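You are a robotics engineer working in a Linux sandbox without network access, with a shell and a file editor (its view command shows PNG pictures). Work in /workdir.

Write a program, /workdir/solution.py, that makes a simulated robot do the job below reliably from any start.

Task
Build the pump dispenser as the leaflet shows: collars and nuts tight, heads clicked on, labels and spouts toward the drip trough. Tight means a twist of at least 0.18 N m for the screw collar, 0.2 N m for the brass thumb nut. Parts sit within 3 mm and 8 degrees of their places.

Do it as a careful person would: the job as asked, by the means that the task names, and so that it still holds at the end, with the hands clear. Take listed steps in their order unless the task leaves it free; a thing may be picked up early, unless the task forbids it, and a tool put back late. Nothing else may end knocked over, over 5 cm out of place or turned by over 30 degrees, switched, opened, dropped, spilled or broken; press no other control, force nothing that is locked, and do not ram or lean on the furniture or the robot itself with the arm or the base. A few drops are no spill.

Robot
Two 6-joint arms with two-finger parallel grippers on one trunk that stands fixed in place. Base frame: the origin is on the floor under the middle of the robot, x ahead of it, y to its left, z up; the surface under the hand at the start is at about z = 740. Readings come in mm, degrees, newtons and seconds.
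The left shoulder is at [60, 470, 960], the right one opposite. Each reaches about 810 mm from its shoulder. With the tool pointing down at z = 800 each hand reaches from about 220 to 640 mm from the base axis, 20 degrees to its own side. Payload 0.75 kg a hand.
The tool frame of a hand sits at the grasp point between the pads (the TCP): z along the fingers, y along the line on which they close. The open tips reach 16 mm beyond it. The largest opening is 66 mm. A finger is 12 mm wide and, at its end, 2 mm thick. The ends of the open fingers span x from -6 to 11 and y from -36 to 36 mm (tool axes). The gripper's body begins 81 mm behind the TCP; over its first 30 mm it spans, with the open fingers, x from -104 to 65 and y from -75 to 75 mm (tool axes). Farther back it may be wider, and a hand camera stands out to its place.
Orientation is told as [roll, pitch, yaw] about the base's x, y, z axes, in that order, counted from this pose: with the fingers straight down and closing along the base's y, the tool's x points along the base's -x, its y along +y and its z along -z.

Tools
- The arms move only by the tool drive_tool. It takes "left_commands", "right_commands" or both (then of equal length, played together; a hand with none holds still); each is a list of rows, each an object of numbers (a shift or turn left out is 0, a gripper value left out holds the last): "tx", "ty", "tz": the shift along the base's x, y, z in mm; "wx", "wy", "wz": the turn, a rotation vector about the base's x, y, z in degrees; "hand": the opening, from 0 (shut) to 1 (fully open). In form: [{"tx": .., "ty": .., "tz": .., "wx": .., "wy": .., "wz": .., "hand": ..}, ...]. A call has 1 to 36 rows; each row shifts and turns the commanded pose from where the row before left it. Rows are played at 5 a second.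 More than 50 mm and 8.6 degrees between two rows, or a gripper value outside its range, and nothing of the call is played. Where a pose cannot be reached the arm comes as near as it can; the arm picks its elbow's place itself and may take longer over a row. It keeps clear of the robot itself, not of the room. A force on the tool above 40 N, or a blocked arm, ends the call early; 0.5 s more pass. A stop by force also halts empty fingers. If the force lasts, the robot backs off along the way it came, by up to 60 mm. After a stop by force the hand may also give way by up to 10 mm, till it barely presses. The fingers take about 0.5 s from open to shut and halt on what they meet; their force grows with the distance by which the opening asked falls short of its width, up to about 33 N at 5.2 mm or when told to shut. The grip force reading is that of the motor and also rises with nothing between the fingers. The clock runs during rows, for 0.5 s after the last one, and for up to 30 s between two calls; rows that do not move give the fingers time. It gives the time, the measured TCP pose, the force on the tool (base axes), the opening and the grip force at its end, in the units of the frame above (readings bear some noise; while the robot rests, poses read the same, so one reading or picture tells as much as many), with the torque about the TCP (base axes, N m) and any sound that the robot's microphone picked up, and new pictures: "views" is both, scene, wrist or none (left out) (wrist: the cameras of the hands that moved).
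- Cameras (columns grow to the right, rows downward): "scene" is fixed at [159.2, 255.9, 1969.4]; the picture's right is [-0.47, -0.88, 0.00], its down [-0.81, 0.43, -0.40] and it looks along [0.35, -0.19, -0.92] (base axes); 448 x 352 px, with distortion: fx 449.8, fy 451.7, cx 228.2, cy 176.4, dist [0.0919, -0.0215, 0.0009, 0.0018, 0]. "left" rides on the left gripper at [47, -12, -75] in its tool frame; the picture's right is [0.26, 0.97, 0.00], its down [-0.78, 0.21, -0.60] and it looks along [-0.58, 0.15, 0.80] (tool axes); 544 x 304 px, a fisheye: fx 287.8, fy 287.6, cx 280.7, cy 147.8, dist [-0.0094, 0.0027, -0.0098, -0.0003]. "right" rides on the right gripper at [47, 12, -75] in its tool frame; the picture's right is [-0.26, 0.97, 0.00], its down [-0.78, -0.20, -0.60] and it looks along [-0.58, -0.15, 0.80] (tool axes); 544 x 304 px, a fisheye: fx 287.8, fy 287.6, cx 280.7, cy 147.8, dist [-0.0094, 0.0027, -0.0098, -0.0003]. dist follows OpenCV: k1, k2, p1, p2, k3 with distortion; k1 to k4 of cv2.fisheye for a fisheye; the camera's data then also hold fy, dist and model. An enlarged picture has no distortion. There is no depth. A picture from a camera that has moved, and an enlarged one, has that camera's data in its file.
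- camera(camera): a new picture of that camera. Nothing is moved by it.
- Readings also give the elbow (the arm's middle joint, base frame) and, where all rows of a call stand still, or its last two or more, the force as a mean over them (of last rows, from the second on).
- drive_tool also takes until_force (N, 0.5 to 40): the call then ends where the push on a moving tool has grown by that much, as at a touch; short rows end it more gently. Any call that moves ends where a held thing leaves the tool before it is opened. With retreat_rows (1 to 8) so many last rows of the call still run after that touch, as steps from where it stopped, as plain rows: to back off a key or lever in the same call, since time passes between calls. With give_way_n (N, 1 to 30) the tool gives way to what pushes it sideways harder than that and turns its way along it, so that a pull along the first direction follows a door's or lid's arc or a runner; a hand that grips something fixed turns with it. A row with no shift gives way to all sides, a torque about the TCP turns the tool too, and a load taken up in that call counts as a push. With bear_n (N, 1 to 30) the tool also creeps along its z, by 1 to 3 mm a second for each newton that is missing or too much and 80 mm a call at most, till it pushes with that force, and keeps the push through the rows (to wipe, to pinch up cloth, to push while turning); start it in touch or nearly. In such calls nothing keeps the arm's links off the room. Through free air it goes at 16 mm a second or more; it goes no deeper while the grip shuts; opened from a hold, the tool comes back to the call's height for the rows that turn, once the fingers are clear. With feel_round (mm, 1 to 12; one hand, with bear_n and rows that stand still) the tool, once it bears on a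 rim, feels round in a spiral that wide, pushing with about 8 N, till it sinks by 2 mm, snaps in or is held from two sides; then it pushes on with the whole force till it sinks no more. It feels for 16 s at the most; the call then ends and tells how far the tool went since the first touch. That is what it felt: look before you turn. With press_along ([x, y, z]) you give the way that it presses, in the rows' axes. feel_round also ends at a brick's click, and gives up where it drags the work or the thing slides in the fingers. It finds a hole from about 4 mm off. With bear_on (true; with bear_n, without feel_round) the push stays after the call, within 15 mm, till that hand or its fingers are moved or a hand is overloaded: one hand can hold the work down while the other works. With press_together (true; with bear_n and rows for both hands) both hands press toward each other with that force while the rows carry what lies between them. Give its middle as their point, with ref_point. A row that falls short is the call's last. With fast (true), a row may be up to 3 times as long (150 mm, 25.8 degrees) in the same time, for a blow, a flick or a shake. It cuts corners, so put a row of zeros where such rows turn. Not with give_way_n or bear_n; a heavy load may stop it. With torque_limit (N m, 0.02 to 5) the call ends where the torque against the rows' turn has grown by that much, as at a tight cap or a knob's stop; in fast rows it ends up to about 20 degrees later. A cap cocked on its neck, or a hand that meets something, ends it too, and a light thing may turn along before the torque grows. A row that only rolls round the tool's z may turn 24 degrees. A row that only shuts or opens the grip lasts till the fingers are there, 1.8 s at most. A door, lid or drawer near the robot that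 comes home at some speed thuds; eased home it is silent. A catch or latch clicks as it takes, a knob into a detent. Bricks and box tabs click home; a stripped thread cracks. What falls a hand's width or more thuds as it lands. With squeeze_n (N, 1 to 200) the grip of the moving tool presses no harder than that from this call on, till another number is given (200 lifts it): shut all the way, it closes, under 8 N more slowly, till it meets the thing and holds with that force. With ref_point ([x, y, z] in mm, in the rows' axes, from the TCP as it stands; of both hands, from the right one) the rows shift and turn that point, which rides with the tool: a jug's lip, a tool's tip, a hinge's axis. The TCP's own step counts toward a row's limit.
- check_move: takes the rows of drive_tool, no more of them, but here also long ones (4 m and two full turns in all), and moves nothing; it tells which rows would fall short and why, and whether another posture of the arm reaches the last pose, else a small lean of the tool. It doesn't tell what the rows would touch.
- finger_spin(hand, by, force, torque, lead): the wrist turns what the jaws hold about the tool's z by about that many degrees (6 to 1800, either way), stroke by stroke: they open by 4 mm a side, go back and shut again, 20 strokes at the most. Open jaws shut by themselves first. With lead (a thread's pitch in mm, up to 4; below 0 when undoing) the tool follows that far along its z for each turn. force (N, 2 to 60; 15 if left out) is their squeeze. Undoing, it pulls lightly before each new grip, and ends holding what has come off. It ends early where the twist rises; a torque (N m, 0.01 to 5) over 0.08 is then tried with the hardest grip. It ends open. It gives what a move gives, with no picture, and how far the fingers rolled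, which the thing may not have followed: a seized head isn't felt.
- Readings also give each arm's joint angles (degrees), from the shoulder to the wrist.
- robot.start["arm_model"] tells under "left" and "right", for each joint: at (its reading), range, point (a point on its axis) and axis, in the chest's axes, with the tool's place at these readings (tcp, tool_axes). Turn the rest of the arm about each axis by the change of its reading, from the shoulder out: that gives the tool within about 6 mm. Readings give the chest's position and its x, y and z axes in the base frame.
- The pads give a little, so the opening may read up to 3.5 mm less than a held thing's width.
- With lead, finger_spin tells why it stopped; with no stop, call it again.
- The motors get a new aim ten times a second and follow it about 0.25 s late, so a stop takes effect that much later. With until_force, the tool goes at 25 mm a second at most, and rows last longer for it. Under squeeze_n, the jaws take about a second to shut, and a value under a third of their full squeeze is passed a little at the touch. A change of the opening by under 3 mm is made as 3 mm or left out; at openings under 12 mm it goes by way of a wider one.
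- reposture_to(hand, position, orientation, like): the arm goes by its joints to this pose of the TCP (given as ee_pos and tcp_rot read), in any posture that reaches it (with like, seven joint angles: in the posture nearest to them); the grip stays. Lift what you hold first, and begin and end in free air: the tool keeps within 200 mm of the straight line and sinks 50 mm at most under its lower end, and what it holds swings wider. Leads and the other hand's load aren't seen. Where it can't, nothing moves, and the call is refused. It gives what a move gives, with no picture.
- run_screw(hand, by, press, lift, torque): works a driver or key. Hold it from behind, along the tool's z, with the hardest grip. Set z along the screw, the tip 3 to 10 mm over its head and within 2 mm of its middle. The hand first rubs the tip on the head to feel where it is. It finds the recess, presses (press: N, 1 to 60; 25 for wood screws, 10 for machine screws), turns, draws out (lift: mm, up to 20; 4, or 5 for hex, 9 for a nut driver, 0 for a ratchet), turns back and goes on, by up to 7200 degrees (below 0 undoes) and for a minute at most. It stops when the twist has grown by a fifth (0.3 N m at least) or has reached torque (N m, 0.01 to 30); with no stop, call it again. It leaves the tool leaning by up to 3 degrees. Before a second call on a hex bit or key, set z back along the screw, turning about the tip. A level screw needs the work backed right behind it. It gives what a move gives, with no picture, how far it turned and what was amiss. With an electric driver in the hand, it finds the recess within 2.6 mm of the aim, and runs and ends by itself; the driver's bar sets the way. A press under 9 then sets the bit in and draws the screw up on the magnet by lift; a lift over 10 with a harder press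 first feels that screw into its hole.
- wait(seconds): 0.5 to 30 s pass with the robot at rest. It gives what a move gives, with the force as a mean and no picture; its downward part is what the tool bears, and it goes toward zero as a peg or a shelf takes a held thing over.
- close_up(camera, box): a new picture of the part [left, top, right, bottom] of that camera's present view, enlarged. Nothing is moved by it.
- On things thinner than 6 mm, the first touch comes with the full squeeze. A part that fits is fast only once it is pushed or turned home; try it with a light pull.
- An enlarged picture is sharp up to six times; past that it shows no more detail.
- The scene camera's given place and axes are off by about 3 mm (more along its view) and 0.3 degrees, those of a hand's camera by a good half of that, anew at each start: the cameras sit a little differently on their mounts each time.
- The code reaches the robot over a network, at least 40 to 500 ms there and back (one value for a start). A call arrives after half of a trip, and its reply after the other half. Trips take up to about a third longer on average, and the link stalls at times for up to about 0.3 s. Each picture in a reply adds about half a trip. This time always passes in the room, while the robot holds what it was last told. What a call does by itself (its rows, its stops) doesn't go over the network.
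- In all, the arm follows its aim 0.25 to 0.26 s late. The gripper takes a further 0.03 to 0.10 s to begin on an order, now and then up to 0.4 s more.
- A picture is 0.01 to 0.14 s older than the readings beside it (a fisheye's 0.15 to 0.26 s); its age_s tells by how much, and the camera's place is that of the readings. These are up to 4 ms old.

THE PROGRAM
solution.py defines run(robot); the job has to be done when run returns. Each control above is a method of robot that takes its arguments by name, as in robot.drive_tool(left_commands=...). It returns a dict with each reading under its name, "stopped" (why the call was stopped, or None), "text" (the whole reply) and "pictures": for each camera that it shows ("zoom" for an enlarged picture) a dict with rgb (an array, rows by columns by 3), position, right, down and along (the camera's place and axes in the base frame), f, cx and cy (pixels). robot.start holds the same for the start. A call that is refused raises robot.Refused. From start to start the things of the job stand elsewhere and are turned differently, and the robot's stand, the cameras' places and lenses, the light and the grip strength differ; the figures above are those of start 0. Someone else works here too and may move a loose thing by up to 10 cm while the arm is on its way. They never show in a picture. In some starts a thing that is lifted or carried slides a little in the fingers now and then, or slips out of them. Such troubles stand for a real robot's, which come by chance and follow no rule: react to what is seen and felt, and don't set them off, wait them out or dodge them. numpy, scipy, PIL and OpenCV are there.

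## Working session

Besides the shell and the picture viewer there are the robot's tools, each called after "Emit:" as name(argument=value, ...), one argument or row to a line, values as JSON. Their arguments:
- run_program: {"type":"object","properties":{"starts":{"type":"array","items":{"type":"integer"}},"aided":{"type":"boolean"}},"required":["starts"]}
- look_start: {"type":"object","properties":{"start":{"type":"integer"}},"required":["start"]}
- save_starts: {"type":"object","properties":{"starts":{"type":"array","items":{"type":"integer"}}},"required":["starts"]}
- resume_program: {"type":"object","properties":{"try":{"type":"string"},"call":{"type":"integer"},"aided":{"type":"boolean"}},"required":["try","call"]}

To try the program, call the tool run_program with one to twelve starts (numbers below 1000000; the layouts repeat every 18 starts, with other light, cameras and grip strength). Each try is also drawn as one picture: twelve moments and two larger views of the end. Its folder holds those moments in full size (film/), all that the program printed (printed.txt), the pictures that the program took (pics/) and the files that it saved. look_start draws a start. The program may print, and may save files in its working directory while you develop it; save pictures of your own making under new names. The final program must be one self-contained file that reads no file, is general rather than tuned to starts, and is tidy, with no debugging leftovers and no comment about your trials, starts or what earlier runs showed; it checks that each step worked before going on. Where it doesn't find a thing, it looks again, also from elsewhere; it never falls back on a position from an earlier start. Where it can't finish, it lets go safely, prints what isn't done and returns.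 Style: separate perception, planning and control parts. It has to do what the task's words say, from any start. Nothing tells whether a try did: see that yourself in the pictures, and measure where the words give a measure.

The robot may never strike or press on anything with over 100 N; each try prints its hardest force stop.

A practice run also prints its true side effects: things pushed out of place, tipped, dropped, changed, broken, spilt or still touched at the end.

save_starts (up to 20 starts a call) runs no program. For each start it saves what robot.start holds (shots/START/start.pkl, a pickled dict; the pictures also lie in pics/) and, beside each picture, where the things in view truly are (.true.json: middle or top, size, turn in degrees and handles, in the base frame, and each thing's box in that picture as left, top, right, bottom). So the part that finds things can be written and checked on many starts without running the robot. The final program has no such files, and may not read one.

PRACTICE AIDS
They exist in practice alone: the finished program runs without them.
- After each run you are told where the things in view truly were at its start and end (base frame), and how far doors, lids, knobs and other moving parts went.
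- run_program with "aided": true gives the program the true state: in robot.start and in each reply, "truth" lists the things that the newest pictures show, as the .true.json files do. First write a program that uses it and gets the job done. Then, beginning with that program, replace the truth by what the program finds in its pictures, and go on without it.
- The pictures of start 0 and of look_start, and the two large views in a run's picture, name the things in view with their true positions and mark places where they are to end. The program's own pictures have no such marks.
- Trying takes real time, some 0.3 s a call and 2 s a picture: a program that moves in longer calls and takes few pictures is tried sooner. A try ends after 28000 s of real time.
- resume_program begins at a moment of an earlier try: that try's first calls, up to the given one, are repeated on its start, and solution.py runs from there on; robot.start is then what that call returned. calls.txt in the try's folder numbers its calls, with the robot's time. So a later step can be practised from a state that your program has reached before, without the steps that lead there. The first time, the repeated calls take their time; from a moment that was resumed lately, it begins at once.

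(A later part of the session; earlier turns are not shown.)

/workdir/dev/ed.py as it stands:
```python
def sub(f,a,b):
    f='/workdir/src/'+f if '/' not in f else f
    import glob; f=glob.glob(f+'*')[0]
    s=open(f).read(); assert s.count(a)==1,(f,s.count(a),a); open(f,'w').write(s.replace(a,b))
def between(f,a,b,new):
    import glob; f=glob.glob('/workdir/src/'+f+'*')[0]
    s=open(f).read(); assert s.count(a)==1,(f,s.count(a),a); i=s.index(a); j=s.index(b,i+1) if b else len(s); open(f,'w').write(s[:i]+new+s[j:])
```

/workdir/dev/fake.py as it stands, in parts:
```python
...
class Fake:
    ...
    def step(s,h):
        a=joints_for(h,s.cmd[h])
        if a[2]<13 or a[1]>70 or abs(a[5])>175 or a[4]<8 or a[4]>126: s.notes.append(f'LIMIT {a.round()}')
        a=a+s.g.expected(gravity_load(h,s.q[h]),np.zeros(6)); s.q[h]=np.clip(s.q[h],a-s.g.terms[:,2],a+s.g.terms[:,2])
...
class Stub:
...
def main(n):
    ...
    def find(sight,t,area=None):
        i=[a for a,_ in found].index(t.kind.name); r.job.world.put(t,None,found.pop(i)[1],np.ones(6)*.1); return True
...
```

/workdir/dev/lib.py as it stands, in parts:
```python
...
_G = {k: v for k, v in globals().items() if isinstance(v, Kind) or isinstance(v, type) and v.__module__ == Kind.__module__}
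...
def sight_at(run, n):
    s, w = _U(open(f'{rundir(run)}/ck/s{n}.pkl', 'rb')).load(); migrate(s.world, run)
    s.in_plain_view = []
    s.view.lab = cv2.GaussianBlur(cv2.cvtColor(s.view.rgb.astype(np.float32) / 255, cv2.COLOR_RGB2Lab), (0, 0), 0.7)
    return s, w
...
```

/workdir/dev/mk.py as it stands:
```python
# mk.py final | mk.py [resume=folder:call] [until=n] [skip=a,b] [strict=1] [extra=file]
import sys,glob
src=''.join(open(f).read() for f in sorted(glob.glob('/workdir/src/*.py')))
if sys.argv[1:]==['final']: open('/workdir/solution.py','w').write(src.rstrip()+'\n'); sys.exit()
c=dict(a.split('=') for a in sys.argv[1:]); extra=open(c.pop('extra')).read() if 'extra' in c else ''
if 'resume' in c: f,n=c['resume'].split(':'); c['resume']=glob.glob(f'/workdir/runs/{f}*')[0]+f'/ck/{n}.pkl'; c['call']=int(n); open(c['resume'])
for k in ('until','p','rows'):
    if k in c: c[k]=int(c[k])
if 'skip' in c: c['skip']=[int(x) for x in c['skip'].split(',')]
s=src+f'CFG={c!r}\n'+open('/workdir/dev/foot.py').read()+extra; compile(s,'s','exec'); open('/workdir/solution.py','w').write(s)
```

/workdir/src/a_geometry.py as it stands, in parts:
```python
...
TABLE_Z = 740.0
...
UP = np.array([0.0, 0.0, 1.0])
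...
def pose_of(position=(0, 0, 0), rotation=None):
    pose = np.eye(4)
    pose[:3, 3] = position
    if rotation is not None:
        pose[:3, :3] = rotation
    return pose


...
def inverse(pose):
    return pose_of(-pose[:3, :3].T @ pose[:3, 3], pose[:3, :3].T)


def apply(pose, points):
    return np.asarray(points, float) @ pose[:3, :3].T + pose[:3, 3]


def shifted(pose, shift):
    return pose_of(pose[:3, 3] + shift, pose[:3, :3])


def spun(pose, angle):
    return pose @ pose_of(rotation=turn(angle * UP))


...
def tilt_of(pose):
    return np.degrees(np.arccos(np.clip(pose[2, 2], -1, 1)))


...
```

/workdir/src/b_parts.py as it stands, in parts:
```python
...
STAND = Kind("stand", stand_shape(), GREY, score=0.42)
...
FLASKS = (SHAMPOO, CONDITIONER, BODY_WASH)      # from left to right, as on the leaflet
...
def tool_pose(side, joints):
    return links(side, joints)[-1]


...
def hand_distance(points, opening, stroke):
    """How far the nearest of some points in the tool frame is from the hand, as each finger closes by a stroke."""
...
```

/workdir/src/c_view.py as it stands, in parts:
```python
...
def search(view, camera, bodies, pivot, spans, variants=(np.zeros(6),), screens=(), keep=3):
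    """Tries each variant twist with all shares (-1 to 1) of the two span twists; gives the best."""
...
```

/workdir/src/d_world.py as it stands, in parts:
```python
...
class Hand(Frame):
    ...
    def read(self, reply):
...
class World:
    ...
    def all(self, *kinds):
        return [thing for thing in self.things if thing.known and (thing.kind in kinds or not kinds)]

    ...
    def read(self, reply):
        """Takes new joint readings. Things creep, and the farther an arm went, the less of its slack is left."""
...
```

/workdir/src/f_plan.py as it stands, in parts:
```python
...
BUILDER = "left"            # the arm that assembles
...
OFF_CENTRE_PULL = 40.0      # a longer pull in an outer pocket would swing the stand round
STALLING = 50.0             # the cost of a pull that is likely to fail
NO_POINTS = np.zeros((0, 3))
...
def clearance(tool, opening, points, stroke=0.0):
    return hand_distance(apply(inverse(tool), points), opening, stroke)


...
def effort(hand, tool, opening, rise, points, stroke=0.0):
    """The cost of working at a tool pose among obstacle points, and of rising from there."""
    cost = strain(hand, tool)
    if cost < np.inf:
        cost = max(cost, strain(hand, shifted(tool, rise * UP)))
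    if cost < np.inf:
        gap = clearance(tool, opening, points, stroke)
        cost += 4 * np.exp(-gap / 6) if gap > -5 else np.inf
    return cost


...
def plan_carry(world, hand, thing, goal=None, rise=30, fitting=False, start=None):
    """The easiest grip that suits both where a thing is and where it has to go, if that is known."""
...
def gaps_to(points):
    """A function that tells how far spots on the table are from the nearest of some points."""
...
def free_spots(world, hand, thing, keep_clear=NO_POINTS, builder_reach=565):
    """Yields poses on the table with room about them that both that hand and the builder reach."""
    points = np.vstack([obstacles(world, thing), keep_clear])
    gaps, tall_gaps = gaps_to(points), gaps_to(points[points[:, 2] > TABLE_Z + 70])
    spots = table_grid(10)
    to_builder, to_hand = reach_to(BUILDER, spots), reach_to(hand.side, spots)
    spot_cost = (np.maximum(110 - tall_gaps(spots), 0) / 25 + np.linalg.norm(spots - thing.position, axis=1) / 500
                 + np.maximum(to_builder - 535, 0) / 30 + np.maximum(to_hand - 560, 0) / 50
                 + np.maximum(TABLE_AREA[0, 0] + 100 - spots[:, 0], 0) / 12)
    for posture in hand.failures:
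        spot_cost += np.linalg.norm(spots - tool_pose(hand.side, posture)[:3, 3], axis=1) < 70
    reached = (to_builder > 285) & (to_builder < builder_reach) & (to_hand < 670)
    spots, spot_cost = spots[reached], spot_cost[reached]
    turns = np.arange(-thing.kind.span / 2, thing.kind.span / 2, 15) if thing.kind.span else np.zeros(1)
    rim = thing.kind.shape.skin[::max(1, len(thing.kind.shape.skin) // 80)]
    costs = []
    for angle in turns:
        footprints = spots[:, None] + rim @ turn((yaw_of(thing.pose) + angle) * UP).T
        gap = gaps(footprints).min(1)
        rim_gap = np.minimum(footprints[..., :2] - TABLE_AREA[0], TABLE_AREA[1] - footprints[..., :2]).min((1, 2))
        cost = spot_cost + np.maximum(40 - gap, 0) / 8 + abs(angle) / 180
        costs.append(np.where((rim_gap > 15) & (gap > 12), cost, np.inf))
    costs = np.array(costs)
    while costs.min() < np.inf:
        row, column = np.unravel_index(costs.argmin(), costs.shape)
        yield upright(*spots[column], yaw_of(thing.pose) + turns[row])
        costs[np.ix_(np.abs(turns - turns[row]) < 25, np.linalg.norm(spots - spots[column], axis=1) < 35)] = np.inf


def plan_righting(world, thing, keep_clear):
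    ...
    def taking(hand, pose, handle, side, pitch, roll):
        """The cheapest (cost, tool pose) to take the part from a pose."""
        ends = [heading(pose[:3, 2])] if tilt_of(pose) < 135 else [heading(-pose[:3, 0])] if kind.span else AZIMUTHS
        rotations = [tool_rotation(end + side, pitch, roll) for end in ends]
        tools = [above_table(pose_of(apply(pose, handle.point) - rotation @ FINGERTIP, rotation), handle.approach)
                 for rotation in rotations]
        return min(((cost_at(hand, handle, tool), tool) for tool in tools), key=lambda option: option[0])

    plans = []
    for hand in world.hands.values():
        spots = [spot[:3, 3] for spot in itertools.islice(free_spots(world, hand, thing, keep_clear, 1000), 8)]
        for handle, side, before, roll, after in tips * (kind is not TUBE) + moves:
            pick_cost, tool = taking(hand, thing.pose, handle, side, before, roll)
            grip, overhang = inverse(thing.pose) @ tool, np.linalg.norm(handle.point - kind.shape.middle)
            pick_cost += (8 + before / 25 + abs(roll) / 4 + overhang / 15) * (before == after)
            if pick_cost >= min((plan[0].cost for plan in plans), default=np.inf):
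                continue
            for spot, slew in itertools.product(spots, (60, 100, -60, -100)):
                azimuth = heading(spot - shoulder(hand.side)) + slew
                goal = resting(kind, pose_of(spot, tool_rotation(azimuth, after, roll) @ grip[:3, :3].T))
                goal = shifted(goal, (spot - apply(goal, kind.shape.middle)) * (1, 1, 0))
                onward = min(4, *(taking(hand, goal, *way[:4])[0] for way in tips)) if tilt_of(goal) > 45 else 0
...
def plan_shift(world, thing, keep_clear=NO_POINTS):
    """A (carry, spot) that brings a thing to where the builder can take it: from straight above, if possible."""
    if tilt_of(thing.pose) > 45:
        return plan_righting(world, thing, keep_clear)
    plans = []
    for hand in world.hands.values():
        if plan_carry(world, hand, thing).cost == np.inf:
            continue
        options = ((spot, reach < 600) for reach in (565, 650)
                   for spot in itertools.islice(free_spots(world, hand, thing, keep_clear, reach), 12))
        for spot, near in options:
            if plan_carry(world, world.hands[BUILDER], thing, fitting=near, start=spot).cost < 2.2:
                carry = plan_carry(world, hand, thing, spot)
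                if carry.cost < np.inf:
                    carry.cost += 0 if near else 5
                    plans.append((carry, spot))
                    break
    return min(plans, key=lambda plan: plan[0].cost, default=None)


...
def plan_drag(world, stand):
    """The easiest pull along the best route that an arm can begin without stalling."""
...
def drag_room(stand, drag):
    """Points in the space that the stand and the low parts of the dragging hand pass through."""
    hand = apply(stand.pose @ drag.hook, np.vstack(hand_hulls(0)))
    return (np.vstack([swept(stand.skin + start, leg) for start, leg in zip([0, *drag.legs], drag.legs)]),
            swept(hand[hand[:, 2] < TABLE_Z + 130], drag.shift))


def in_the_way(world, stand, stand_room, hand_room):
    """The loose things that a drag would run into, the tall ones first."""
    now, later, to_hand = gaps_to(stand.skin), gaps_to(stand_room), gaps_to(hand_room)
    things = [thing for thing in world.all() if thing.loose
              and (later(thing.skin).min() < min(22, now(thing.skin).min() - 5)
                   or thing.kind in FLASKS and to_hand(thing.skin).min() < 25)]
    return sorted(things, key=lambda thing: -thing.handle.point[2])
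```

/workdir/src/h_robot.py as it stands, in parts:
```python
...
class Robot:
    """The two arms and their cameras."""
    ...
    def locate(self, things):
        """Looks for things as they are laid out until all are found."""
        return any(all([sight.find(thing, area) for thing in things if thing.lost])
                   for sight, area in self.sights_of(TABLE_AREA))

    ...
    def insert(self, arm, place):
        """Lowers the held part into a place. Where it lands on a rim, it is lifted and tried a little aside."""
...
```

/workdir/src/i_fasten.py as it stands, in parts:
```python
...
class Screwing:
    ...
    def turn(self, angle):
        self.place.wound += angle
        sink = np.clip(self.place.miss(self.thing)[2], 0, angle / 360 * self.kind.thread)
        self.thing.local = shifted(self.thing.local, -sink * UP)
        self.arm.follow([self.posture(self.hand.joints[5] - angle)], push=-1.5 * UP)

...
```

```bash
cd /workdir; grep -E "PICK|SETDOWN|DRAG|SETBACK|RECOVER|STEP|find" runs/045_start43/log.txt | head -24; ls runs/045_start43/ck | grep -v '^s'; grep -E "PICK|SETDOWN|DRAG|SETBACK|RECOVER|STEP|find" runs/040_start97/log.txt | head -24; cat dev/fkd; cat dev/fk; cat dev/fake.py
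```

```text
   0     0 STEP 0 ck
  18    30 STEP 1 ck
  18    30 PICK left shamp [429. 122. 740.] cost 0.2 tilt 0
  33    60 SETDOWN [574.9 349.7] 
  33    60 PICK left body [434. 301. 740.] cost 0.2 tilt 0
  48    84 SETDOWN [415.  388.8] 
  48    84 PICK left condi [526.  92. 740.] cost 0.9 tilt 12
  63   110 SETDOWN [325.6 277.3] 
  63   110 PICK right troug [433. -26. 740.] cost 0.5 tilt 0
  80   140 SETDOWN [288.7  50.1] 
  80   140 PICK right head [ 511. -261.  740.] cost 5.5 tilt 0
  99   170 SETDOWN [ 284.8 -112. ] 
  99   170 SETBACK the stand cannot be brought into reach
  99   170 SETBACK the stand cannot be brought into reach
  99   170 SETBACK the stand cannot be brought into reach
  99   170 SETBACK the stand cannot be brought into reach
  99   170 SETBACK the stand cannot be brought into reach
  99   170 SETBACK the stand cannot be brought into reach
  99   170 SETBACK the stand cannot be brought into reach
  99   170 SETBACK the stand cannot be brought into reach
  99   170 SETBACK the stand cannot be brought into reach
  99   170 SETBACK the stand cannot be brought into reach
  99   170 SETBACK the stand cannot be brought into reach
  99   170 SETBACK the stand cannot be brought into reach
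0.pkl
18.pkl
   0     0 STEP 0 ck
  18    31 STEP 1 ck
  18    31 PICK left shamp [428. 121. 740.] cost 0.2 tilt 0
  33    61 SETDOWN [575.1 347.2] 
  33    61 PICK left troug [433. -26. 740.] cost 1.4 tilt 12
  48    92 SETDOWN [346.8 430.6] 
  48    92 PICK left body [434. 301. 740.] cost 0.2 tilt 0
  67   122 SETDOWN [434.2 389. ] 
  67   122 PICK left condi [526.  91. 740.] cost 0.8 tilt 12
  82   153 SETDOWN [545.8 479.6] 
  82   153 PICK right head [ 510. -264.  740.] cost 4.3 tilt 24
  99   187 SETDOWN [259.4 164.2] 
  99   187 PICK right colla [ 396. -247.  740.] cost 0.4 tilt 0
 114   214 SETDOWN [267.5   0.3] 
 114   214 PICK right colla [267.   0. 740.] cost 0.4 tilt 0
 131   240 SETDOWN [264.9  50.7] 
 131   240 DRAG right [610.  -96.8 739.9] -14 [-220.    0.    0.] tilt 32 y 1
 139   263 DRAG left [390.2 -98.3 739.9] -13 [  0. 260.   0.] tilt 24 y -3
 149   294 STEP 2 ck
 149   294 PICK left troug [348. 432. 740.] cost 7.2 tilt 0
 181   352 STEP 3 ck
 183   356 PICK left shamp [577. 349. 740.] cost 0.4 tilt 0
 208   400 STEP 4 ck
 210   404 PICK left condi [546. 481. 740.] cost 0.3 tilt 0
#!/bin/bash
# planning test of the drags only
cd /workdir; export OMP_NUM_THREADS=1
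sed 's/enumerate(j.steps())/enumerate(j.steps()[:3])/' dev/fake.py > /tmp/fake3.py
(python /tmp/fake3.py 0 1 2 3 4 5 6 7 8 > /tmp/f1.txt 2>&1 & python /tmp/fake3.py 9 10 11 12 13 14 15 16 17 > /tmp/f2.txt 2>&1; wait)
eval "$(tail -1 dev/fk)"
#!/bin/bash
# planning test on all layouts, brief output
cd /workdir; export OMP_NUM_THREADS=1; (python dev/fake.py 0 1 2 3 4 5 6 7 8 > /tmp/f1.txt 2>&1 & python dev/fake.py 9 10 11 12 13 14 15 16 17 > /tmp/f2.txt 2>&1; wait)
cat /tmp/f1.txt /tmp/f2.txt | tr -d '\n' | sed "s/==/\n/g" | sed "s/  */ /g; s/ t0)/)/g; s/[LR]:[a-z]*([0-2]\.[0-9]\( t[12].\)\?)//g; s/ [>o]//g; s/'stand [0-9.]*',\?//g; s/! \[ *\]//g; s/L:tube([23]\.. t..)//g; s/L:trou(6..)//; s/'stand -[0-4]\..',\?//g; s/! \[ *\]//g; s/L:tube([345][^)]*)//g; s/! \['stand -2.4'\]//; s/calls.*//; s/  */ /g" | cut -c1-400
# kinematic stand-in for the robot: tests planning and paths with perfect knowledge
exec(open('/workdir/dev/lib.py').read())
import traceback
class Fake:
    class Refused(Exception): pass
    def __init__(s,n):
        s.start=pickle.load(open(f'/workdir/shots/{n%18}/start.pkl','rb')); s.t=0; s.calls=0
        s.q={h:np.delete(s.start[h+'_joint angles'],2) for h in SIDES}; s.cmd={h:tool_pose(h,s.q[h]) for h in SIDES}; s.w={h:66. for h in SIDES}; s.g=Give(); s.notes=[]
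    def reply(s):
        r=dict(stopped=None,text='',time=s.t); s.calls+=1
        for h in SIDES:
            P=tool_pose(h,s.q[h]); r[h+'_ee_pos']=P[:3,3]; r[h+'_tcp_rot']=Rotation.from_matrix(P[:3,:3]@TOOL_DOWN).as_euler('xyz',degrees=True); r[h+'_width']=s.w[h]; r[h+'_torque']=r[h+'_ft_force']=np.zeros(3); r[h+'_joint angles']=np.insert(s.q[h],2,0)
        return r
    def step(s,h):
        a=joints_for(h,s.cmd[h])
        if a[2]<13 or a[1]>70 or abs(a[5])>175 or a[4]<8 or a[4]>126: s.notes.append(f'LIMIT {a.round()}')
        a=a+s.g.expected(gravity_load(h,s.q[h]),np.zeros(6)); s.q[h]=np.clip(s.q[h],a-s.g.terms[:,2],a+s.g.terms[:,2])
    def drive_tool(s,**k):
        for h in SIDES:
            rows=k.get(h+'_commands')
            if not rows: continue
            s.t+=len(rows)*.2+.7; w=s.job.world; hand=w.hands[h]; worst=(99,)
            skins=[(t,t.skin) for t in w.all() if t is not hand.held]
            for r in rows:
                tw=np.array([r.get(x,0) for x in Arm.ROW_KEYS]); assert np.linalg.norm(tw[:3])<50 and np.linalg.norm(tw[3:])<(25.8 if k.get('fast') else 8.6)
                s.cmd[h]=twist_about(s.cmd[h][:3,3],tw)@s.cmd[h]; s.step(h); P=tool_pose(h,s.q[h])
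                if 'hand' in r:
                    near=[t for t in w.all() if t.handle and np.linalg.norm(t.grip_point-apply(P,PAD))<8]
                    s.w[h]=max(r['hand']*66,near[0].handle.width-1 if near else 0)
                for t,sk in skins:
                    if np.linalg.norm(t.position-P[:3,3])<450 and (not t.handle or np.linalg.norm(t.grip_point-apply(P,PAD))>25) and not(t.kind is STAND and s.w[h]<1):
                        worst=min(worst,(round(clearance(P,s.w[h],sk),1),t.kind.name))
            if worst[0]<4: s.notes.append(f'{worst[1]} {worst[0]}')
        return s.reply()
    def reposture_to(s,hand,position,orientation,like):
        s.cmd[hand]=pose_of(position,Rotation.from_euler('xyz',orientation,degrees=True).as_matrix()@TOOL_DOWN); s.step(hand); s.t+=1.2; return s.reply()
    def camera(s,camera): return s.start
class Stub:
    def confirms(s,t): return True
    def calibrate(s): pass
    def printed(s,f,face): return abs(wrap(yaw_of(f.pose)+face))<45
    def track(s,*a,**k): return s
Arm.sight=lambda s:Stub()
Place.seats=lambda s,t:np.linalg.norm(s.miss(t)[:3])<7
def rub_in(a,p): pass
def trace(cls,name,f):
    old=getattr(cls,name)
    def new(s,*a,**k):
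        print(' ',f(s,*a),end='')
        try: return old(s,*a,**k)
        finally:
            if s.robot.notes: print(' !',list(dict.fromkeys(s.robot.notes))[:3],end=''); s.robot.notes.clear()
    setattr(cls,name,new)
trace(Robot,'pick',lambda s,c:f'{c.hand.side[0].upper()}:{c.thing.kind.name.split()[0 if c.thing.kind in FLASKS else -1][:4]}({c.cost:.1f} t{180-tilt_of(c.grip):.0f})')
trace(Robot,'set_down',lambda s,a,p:'>' if not isinstance(p,tuple) or p[0][0,3]>320 else f'x{p[0][0,3]:.0f}')
trace(Robot,'drag',lambda s,st,d:f'DRAG {d.hand.side} c{d.cost:.1f} y{d.hook[1,3]:.0f} t{180-tilt_of(d.hook):.0f} {d.shift[:2].round()}')
trace(Robot,'insert',lambda s,*a:'')
trace(Robot,'peer_at',lambda s,*a:'o')
Screwing.run=lambda s:(s.turn(0),setattr(s.thing,'local',shifted(s.thing.local,-s.place.miss(s.thing)[2]*UP)),s.wind_back(),s.turn(320),True)[-1]
def snaps_on(arm):
    h=min(arm.world.all(HEAD),key=lambda t:np.linalg.norm(t.position-arm.hand.position)); h.local=shifted(h.local,-2.5*UP); return True
def main(n):
    found=pickle.load(open(f'/workdir/keep/s{18+n%18}/found.pkl','rb'))
    if n%18==13: found+=[('screw collar',upright(333,-133)),('screw collar',upright(340,-281)),('thumb nut',upright(400,-380))]
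    def find(sight,t,area=None):
        i=[a for a,_ in found].index(t.kind.name); r.job.world.put(t,None,found.pop(i)[1],np.ones(6)*.1); return True
    Sight.find=find; Robot.locate=lambda s,things,area=None:all([find(None,t) for t in things])
    r=Fake(n); r.job=j=Job(r); t0=time.time(); print('==',n,end='')
    for h in j.world.hands.values(): j.world.covariance[h.joint_block,h.joint_block]*=1e-6
    try:
        for i,st in enumerate(j.steps()):
            st()
            if i==0: im=topview(j.world,col=(200,200,200))
    except Setback as e: print(' SETBACK',e)
    cv2.imwrite(f'/tmp/top{n}.png',topview(j.world,im)); globals()['J']=j
    print(f'\n   sim {r.t:.0f}s calls {r.calls} cpu {time.time()-t0:.0f}s')
if __name__=='__main__':
    for n in map(int,sys.argv[1:]): main(n)
```

```bash
cd /workdir/dev && cat > /tmp/q.py <<'E'
import sys; sys.path.insert(0,'/workdir/dev')
from lib import *
s,_=sight_at('045_start43',99); w=s.world; st=w.all(STAND)[0]
d=plan_drag(w,st); print(d.hand.side,d.cost,d.legs); rooms=drag_room(st,d)
for t in in_the_way(w,st,*rooms):
    p=plan_shift(w,t,np.vstack(rooms)); print(t.kind.name,t.position,p and (p[0].hand.side,p[0].cost,p[1][:2,3]))
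E
python /tmp/q.py; python - <<'E'
from ed import *
sub('f','''    """A (carry, spot) that brings a thing to where the builder can take it: from straight above, if possible."""
''','''    """A (carry, spot) that brings a thing to where the builder can take it: from straight above, if possible.

    Failing that, a thing that only has to make room goes to where the same hand can take it again.
    """
''')
sub('f','''    plans = []
    for hand in world.hands.values():
        if plan_carry(world, hand, thing).cost == np.inf:
            continue
        options = ((spot, reach < 600) for reach in (565, 650)
''','''    plans, making_room = [], len(keep_clear) > 0
    for hand in world.hands.values():
        if plan_carry(world, hand, thing).cost == np.inf:
            continue
        options = ((spot, reach < 600) for reach in (565, np.inf if making_room else 650)
''')
sub('f','''            if plan_carry(world, world.hands[BUILDER], thing, fitting=near, start=spot).cost < 2.2:
''','''            taker = hand if making_room and not near else world.hands[BUILDER]
            if plan_carry(world, taker, thing, fitting=near, start=spot).cost < 2.2:
''')
sub('f','free_spots(world, hand, thing, keep_clear, 1000), 8)]','free_spots(world, hand, thing, keep_clear, np.inf), 8)]')
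E
python /tmp/q.py; awk 'length>120' ../src/*.py; nproc
```

```text
right 5.139859077291021 [array([-180.,    0.,    0.]), array([  0., 290.,   0.])]
screw collar [ 395.29 -245.37  740.  ] None
right 5.139859077291021 [array([-180.,    0.,    0.]), array([  0., 290.,   0.])]
screw collar [ 395.29 -245.37  740.  ] ('right', np.float64(5.48833916353507), array([ 315., -250.]))
2
```

```bash
cd /workdir && cat > dev/fuzz.py <<'E'
# planning fuzz: fuzz.py seeds... ; jittered layouts, two things moved up to 100 mm, random joint offsets, drag errors
import sys
src=open('/workdir/dev/fake.py').read().replace("__name__=='__main__'","False")
src=src.replace("s.step(h); P=tool_pose(h,s.q[h])","s.step(h); P=tool_pose(h,s.q[h]+hand.calibration[:6])")
src=src.replace("    def find(sight,t,area=None):","    found=jiggle(found,n)\n    def find(sight,t,area=None):")
src=src.replace("h.joint_block]*=1e-6","h.joint_block]*=1e-6; h.calibration[:6]=RNG[0].normal(size=6)*(1.1,.7,.9,2.8,2.2,2); h.locate()")
exec(src); RNG=[None]
KINDS={k.name:k for k in _G.values() if isinstance(k,Kind)}
def jiggle(found,n):
    rng=RNG[0]=np.random.default_rng(n)
    found=[(a,spun(shifted(P,(*rng.normal(size=2)*2,0)),rng.normal()) if a!='leaflet' else P) for a,P in found]
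    for i in rng.choice([i for i,(a,_) in enumerate(found) if KINDS[a].handles and 'bar' not in a],n//18%3,replace=False):
        a,P=found[i]; gaps=gaps_to(np.vstack([apply(Q,KINDS[b].shape.skin) for k,(b,Q) in enumerate(found) if k!=i]))
        for _ in range(50):
            Q=spun(shifted(P,turn(rng.uniform(0,360)*UP)[:,0]*rng.uniform(40,100)),rng.uniform(-25,25)); sk=apply(Q,KINDS[a].shape.skin)
            if gaps(sk).min()>8 and Q[0,3]>245: found[i]=(a,Q); print(f'[{n} moved {a} {P[:2,3].round()} {Q[:2,3].round()}]',end=''); break
    return found
_drag=Robot.drag
def drag(s,st,d):
    _drag(s,st,d); k=np.linalg.norm(d.shift)/200; st.local=spun(shifted(st.local,(*RNG[0].normal(size=2)*6*k,0)),RNG[0].normal(3,6)*k)
Robot.drag=drag
if __name__=='__main__':
    for n in map(int,sys.argv[1:]):
        try: main(n)
        except Exception: print(' CRASH',traceback.format_exc()[-400:].replace('\n','|'),'\n   sim')
        sys.stdout.flush()
E
cat > dev/fz <<'E'
#!/bin/bash
# fz from to : fuzz on both cores
cd /workdir; export OMP_NUM_THREADS=1
python dev/fuzz.py $(seq $1 2 $2) > /tmp/z1.txt 2>&1 & python dev/fuzz.py $(seq $(($1+1)) 2 $2) > /tmp/z2.txt 2>&1; wait
E
chmod +x dev/fz; dev/fz 0 107; cat /tmp/z?.txt | grep -c "^   sim";  grep -hE "SETBACK|CRASH" /tmp/z?.txt | sed -E 's/(== [0-9]+).*(.{150})$/\1 ... \2/'
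```

```text
Still running in the background as job /tmp/bash_jobs.1000/8981953e9764 (pid 13545).
```

```bash
sleep 570; cat /tmp/z?.txt | grep -c "^   sim";  grep -hE "SETBACK|CRASH" /tmp/z?.txt | sed -E 's/(== [0-9]+(\[[0-9]+ moved [a-z ]*\[[^]]*\] \[[^]]*\]\])*).*(.{150})$/\1 ... \3/'
```

```text
78
[43 moved shampoo flask [429. 117.] [401. 176.]][43 moved screw collar [ 351. -314.] [ 279. -294.]]== 43 ... u(0.7 t0)  x265  R:trou(0.7 t0)  x265  R:trou(0.7 t0)  x265  R:trou(0.7 t0)  x265  R:trou(0.7 t0)  x265 SETBACK the stand cannot be brought into reach
```

```bash
sleep 60; cat /tmp/z?.txt | grep -c "^   sim";  grep -hE "SETBACK|CRASH" /tmp/z?.txt | cut -c1-420; cd /workdir; cat > dev/fzs.py <<'E'
import re,collections
for f in ('/tmp/z1.txt','/tmp/z2.txt'):
    for l in open(f):
        if '==' not in l: continue
        n=re.search(r'== (\d+)',l)[1]; c=collections.Counter(re.findall(r'[LR]:(\w+)',l)); out=[]
        lim=dict(trou=3,sham=3,cond=3,body=3,tube=3,coll=8,bar=3,nut=5,head=8)
        out+=[f'{k}x{v}' for k,v in c.items() if v>lim[k]]
        if l.count('DRAG')>3: out.append(f"drags{l.count('DRAG')}")
        out+=[f'dragcost{x}' for x in re.findall(r'DRAG \w+ c([\d.]+)',l) if float(x)>25]
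        out+=[f'dragtilt{x}' for x in re.findall(r'DRAG \w+ c[\d.]+ y\S+ t(\d+)',l) if int(x)<24]
        out+=[f'{a}{b}' for a,b in re.findall(r"'([a-z ]+) (-[\d.]+)'",l) if float(b)<-5]+re.findall(r"LIMIT[^']*",l)[:1]+re.findall('SETBACK.*|CRASH',l)
        if out: print(n,*out)
E
python dev/fzs.py
```

```text
106
[43 moved shampoo flask [429. 117.] [401. 176.]][43 moved screw collar [ 351. -314.] [ 279. -294.]]== 43  o  o  L:sham(0.2 t0)  >  L:body(0.2 t0)  >  R:trou(0.6 t0)  x265  R:trou(0.7 t0)  x265  R:trou(0.7 t0)  x265  R:trou(0.7 t0)  x265  R:trou(0.7 t0)  x265  R:trou(0.7 t0)  x265  R:trou(0.7 t0)  x265  R:trou(0.7 t0)  x265  R:trou(0.7 t0)  x265  R:trou(0.7 t0)  x265  R:trou(0.7 t0)  x265  R:trou(0.7 t0)  x265  R:trou
26 tube rack-7.7 tube rack-13.8
66 dragtilt16
84 dragtilt16
11 stand-8.2 stand-7.7 locking bar-10.1
25 pump head-5.7
43 troux18 SETBACK the stand cannot be brought into reach
65 locking bar-6.9 locking bar-6.0 locking bar-7.0 locking bar-7.0
```

```bash
cd /workdir; for n in 26 11 65 25; do grep -h "== $n " /tmp/z?.txt | sed 's/  */ /g' | grep -oE "^\[.*== [0-9]+|.{70}! \[[^]]*( -[5-9]| -1[0-9])[^]]*\]" ; echo; done
```

```text
[26 moved thumb nut [ 616. -413.] [ 628. -494.]]== 26
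 DRAG left c9.8 y-2 t40 [-39. 68.] DRAG left c4.1 y-3 t24 [-85. 147.] ! ['tube rack -7.7', 'tube rack -13.8', 'tube rack -0.0']

10) L:tube(3.9 t10) L:tube(4.2 t20) R:coll(2.8 t24) > L:coll(4.9 t24) ! ['stand -8.2', 'stand -7.7', 'stand -3.9']
ng bar -2.6', 'locking bar -2.5', 'locking bar -1.7'] L:head(1.4 t12) ! ['locking bar -10.1']

 R:head(7.6 t24) > R:head(5.3 t0) > L:head(2.7 t12) > L:head(3.8 t24) ! ['locking bar -6.9', 'locking bar -6.0', 'locking bar -2.9']
king bar -2.9', 'locking bar 1.8', 'locking bar -7.0'] L:head(0.8 t0) ! ['locking bar -7.0']

[25 moved screw collar [ 396. -250.] [ 382. -201.]]== 25
5 L:head(1.1 t0) L:head(1.9 t0) L:head(3.2 t24) ! ['pump head 2.0'] > ! ['pump head -5.7']
```

```bash
cd /workdir; cat > /tmp/fz2.py <<'E'
import sys
t=open('/workdir/dev/fuzz.py').read().replace("exec(src);","""src=src.replace("worst=min(worst,(round(clearance(P,s.w[h],sk),1),t.kind.name))","c=clearance(P,s.w[h],sk); L=apply(inverse(P),sk)\\n                        if c<-4: print('\\\\nHIT',[f.name for f in traceback.extract_stack()][-8:-2],t.kind.name,round(c),'tcp',P[:3,3].round(),'at',min(L,key=lambda p:hand_distance(p[None],s.w[h],0)).round(),'J3',round(s.q[h][2]))")
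exec(src);""")
exec(t)
E
export OMP_NUM_THREADS=1; (python /tmp/fz2.py 26 11 > /tmp/a1.txt & python /tmp/fz2.py 65 25 > /tmp/a2.txt; wait); cat /tmp/a?.txt | grep -oE "== [0-9]+|^HIT.*J3 [0-9]+" | tr -d "'," | cut -c1-170
```

```text
== 26
HIT [drag new drag go follow play] tube rack -8 tcp [589. 169. 767.] at [ 21.  67. -94.] J3 60
HIT [drag new drag go follow play] dip tube -7 tcp [589. 169. 767.] at [ 21.  68. -93.] J3 60
HIT [drag new drag go follow play] tube rack -6 tcp [583. 176. 763.] at [ 13.  69. -95.] J3 63
HIT [drag new drag go follow play] dip tube -5 tcp [583. 176. 763.] at [ 12.  70. -95.] J3 63
HIT [drag new drag go follow play] tube rack -5 tcp [578. 183. 763.] at [  5.  70. -92.] J3 66
HIT [drag new drag go follow play] dip tube -4 tcp [578. 183. 763.] at [  4.  71. -92.] J3 66
HIT [drag new drag go follow play] tube rack -4 tcp [573. 190. 763.] at [ -3.  71. -89.] J3 69
HIT [drag new drag go follow play] tube rack -4 tcp [571. 193. 764.] at [ -6.  71. -87.] J3 70
HIT [drag new drag go follow play] tube rack -14 tcp [569. 223. 750.] at [-24.  61. -86.] J3 72
HIT [drag new drag go follow play] dip tube -12 tcp [569. 223. 750.] at [-25.  63. -94.] J3 72
HIT [drag new drag go follow play] tube rack -8 tcp [562. 222. 755.] at [-29.  67. -88.] J3 75
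HIT [drag new drag go follow play] dip tube -8 tcp [562. 222. 755.] at [-30.  67. -88.] J3 75
== 11
HIT [pick grasp travel pass_over follow play] stand -5 tcp [ 371. -101.  815.] at [  61.   -2. -102.] J3 51
HIT [pick grasp travel pass_over follow play] stand -8 tcp [ 371. -101.  802.] at [  58.   -2. -108.] J3 51
HIT [pick grasp travel pass_over follow play] stand -8 tcp [ 371. -101.  798.] at [  57.   -2. -112.] J3 51
HIT [pick grasp travel pass_over follow play] stand -8 tcp [ 371. -101.  796.] at [ 58.   1. -98.] J3 51
HIT [pick grasp travel pass_over follow play] stand -8 tcp [ 371. -101.  796.] at [ 58.   1. -98.] J3 51
HIT [new pick grasp go follow play] stand -8 tcp [ 371. -101.  796.] at [ 58.   1. -98.] J3 51
HIT [new pick grasp go follow play] stand -8 tcp [ 372. -103.  792.] at [  58.    1. -103.] J3 50
HIT [new pick grasp go follow play] stand -7 tcp [ 373. -106.  782.] at [  58.    1. -113.] J3 48
HIT [new set_down release go follow play] locking bar -8 tcp [444. -13. 785.] at [  58.   23. -107.] J3 68
HIT [new set_down release go follow play] locking bar -9 tcp [442. -13. 789.] at [  56.   20. -111.] J3 68
HIT [new set_down release go follow play] locking bar -10 tcp [441. -13. 791.] at [  56.   20. -109.] J3 68
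HIT [new set_down release go follow play] locking bar -10 tcp [441. -13. 791.] at [  56.   20. -109.] J3 68
HIT [use rest travel pass_over follow play] locking bar -10 tcp [441. -13. 791.] at [  56.   20. -109.] J3 68
HIT [use rest travel pass_over follow play] locking bar -5 tcp [442. -13. 810.] at [ 61.  27. -90.] J3 68
HIT [use rest travel pass_over follow play] thumb nut -7 tcp [442. -13. 810.] at [  58.   25. -107.] J3 68
== 65
HIT [pick grasp travel pass_over follow play] locking bar -5 tcp [418. -53. 820.] at [ 61.  26. -79.] J3 50
HIT [pick grasp travel pass_over follow play] locking bar -6 tcp [418. -54. 807.] at [ 60.  26. -84.] J3 51
HIT [pick grasp travel pass_over follow play] thumb nut -7 tcp [418. -54. 807.] at [  59.   25. -112.] J3 51
HIT [pick grasp travel pass_over follow play] locking bar -7 tcp [418. -54. 802.] at [ 59.  25. -98.] J3 51
HIT [pick grasp travel pass_over follow play] thumb nut -6 tcp [418. -54. 802.] at [  58.   26. -111.] J3 51
HIT [pick grasp travel pass_over follow play] locking bar -7 tcp [418. -54. 801.] at [ 59.  25. -99.] J3 51
HIT [pick grasp travel pass_over follow play] thumb nut -6 tcp [418. -54. 801.] at [  57.   26. -112.] J3 51
HIT [pick grasp travel pass_over follow play] locking bar -7 tcp [418. -54. 801.] at [ 59.  25. -99.] J3 51
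HIT [pick grasp travel pass_over follow play] thumb nut -6 tcp [418. -54. 801.] at [  57.   26. -112.] J3 51
HIT [new pick grasp go follow play] locking bar -7 tcp [418. -54. 801.] at [ 59.  25. -99.] J3 51
HIT [new pick grasp go follow play] thumb nut -6 tcp [418. -54. 801.] at [  57.   26. -112.] J3 51
HIT [new pick grasp go follow play] locking bar -7 tcp [420. -54. 796.] at [  59.   25. -104.] J3 50
HIT [new pick grasp go follow play] thumb nut -5 tcp [420. -54. 796.] at [  61.   25. -113.] J3 50
HIT [new pick grasp go follow play] locking bar -6 tcp [424. -56. 787.] at [  58.   26. -105.] J3 48
HIT [new pick grasp go follow play] locking bar -6 tcp [426. -56. 783.] at [  57.   26. -109.] J3 48
HIT [new pick grasp go follow play] locking bar -6 tcp [426. -57. 782.] at [  57.   26. -111.] J3 47
HIT [new pick grasp go follow play] locking bar -6 tcp [426. -57. 782.] at [  57.   26. -111.] J3 47
HIT [new pick grasp go follow play] locking bar -6 tcp [426. -57. 782.] at [  57.   26. -111.] J3 47
HIT [new pick grasp go follow play] locking bar -4 tcp [428. -57. 777.] at [  58.   26. -116.] J3 46
HIT [new set_down release go follow play] locking bar -5 tcp [494. 234. 785.] at [  61.  -24. -113.] J3 105
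HIT [new set_down release go follow play] locking bar -7 tcp [493. 235. 789.] at [  59.  -24. -112.] J3 105
HIT [new set_down release go follow play] locking bar -7 tcp [492. 235. 791.] at [  59.  -24. -110.] J3 105
HIT [new set_down release go follow play] locking bar -7 tcp [492. 235. 791.] at [  59.  -24. -110.] J3 105
HIT [pick grasp travel pass_over follow play] locking bar -7 tcp [492. 235. 791.] at [  59.  -24. -110.] J3 105
== 25
HIT [new set_down travel pass_over follow play] pump head -6 tcp [320. 244. 812.] at [ 31.  69. -77.] J3 119
```

```bash
cd /workdir/dev && python - <<'E'
from ed import *
sub('f','''    """The cost of working at a tool pose among obstacle points, and of rising from there."""''',
'''    """The cost of working at a tool pose among obstacle points, and of backing off or rising from there."""''')
sub('f','''        gap = clearance(tool, opening, points, stroke)
''','''        gap = min(clearance(tool @ pose_of(-back * UP), opening, points, stroke)
                  for back in ((0, 35) if tilt_of(tool) < 175 else (0,)))
''')
sub('f','''    gaps, tall_gaps = gaps_to(points), gaps_to(points[points[:, 2] > TABLE_Z + 70])
''','''    gaps, tall_gaps, to_room = map(gaps_to, (points, points[points[:, 2] > TABLE_Z + 70], keep_clear))
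''')
sub('f','''        costs.append(np.where((rim_gap > 15) & (gap > 12), cost, np.inf))
''','''        costs.append(np.where((rim_gap > 15) & (gap > 12) & (to_room(footprints).min(1) > ROOM + 6), cost, np.inf))
''')
sub('f','''              and (later(thing.skin).min() < min(22, now(thing.skin).min() - 5)
                   or thing.kind in FLASKS and to_hand(thing.skin).min() < 25)]''',
'''              and (later(thing.skin).min() < min(ROOM, now(thing.skin).min() - 5)
                   or thing.kind in FLASKS and to_hand(thing.skin).min() < ROOM + 3)]''')
sub('f','''STALLING = 50.0 ''','''ROOM = 22.0                 # that loose things have to leave to the stand as it is dragged past
STALLING = 50.0 ''')
E
cd ..; awk 'length>120' src/*.py; dev/fz 0 143; python dev/fzs.py
```

```text
Still running in the background as job /tmp/bash_jobs.1000/9c30f73b35b0 (pid 14210).
```

```bash
sleep 575; cd /workdir; cat /tmp/z?.txt | grep -c "^   sim"; python dev/fzs.py
```

```text
67
26 tube rack-7.7 tube rack-13.8
```

```bash
sleep 575
```

```text
(no output)
```

```bash
cd /workdir; for i in $(seq 55); do [ -f /tmp/bash_jobs.1000/9c30f73b35b0/rc ] && break; sleep 10; done; cat /tmp/z?.txt | grep -c "^   sim"; python dev/fzs.py
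```

```text
141
26 tube rack-7.7 tube rack-13.8
66 dragtilt16
84 dragtilt16
```

```bash
cd /workdir; for i in $(seq 30); do [ -f /tmp/bash_jobs.1000/9c30f73b35b0/rc ] && break; sleep 5; done; cat /tmp/z?.txt | grep -c "^   sim"; grep -cE "SETBACK|CRASH" /tmp/z?.txt; python dev/mk.py final && cp -r src keep/src_v12 && cp solution.py keep/solution_v12_final.py && md5sum solution.py
```

```text
144
/tmp/z1.txt:0
/tmp/z2.txt:0
5691c03734f328327927cceae01ad295  solution.py
```

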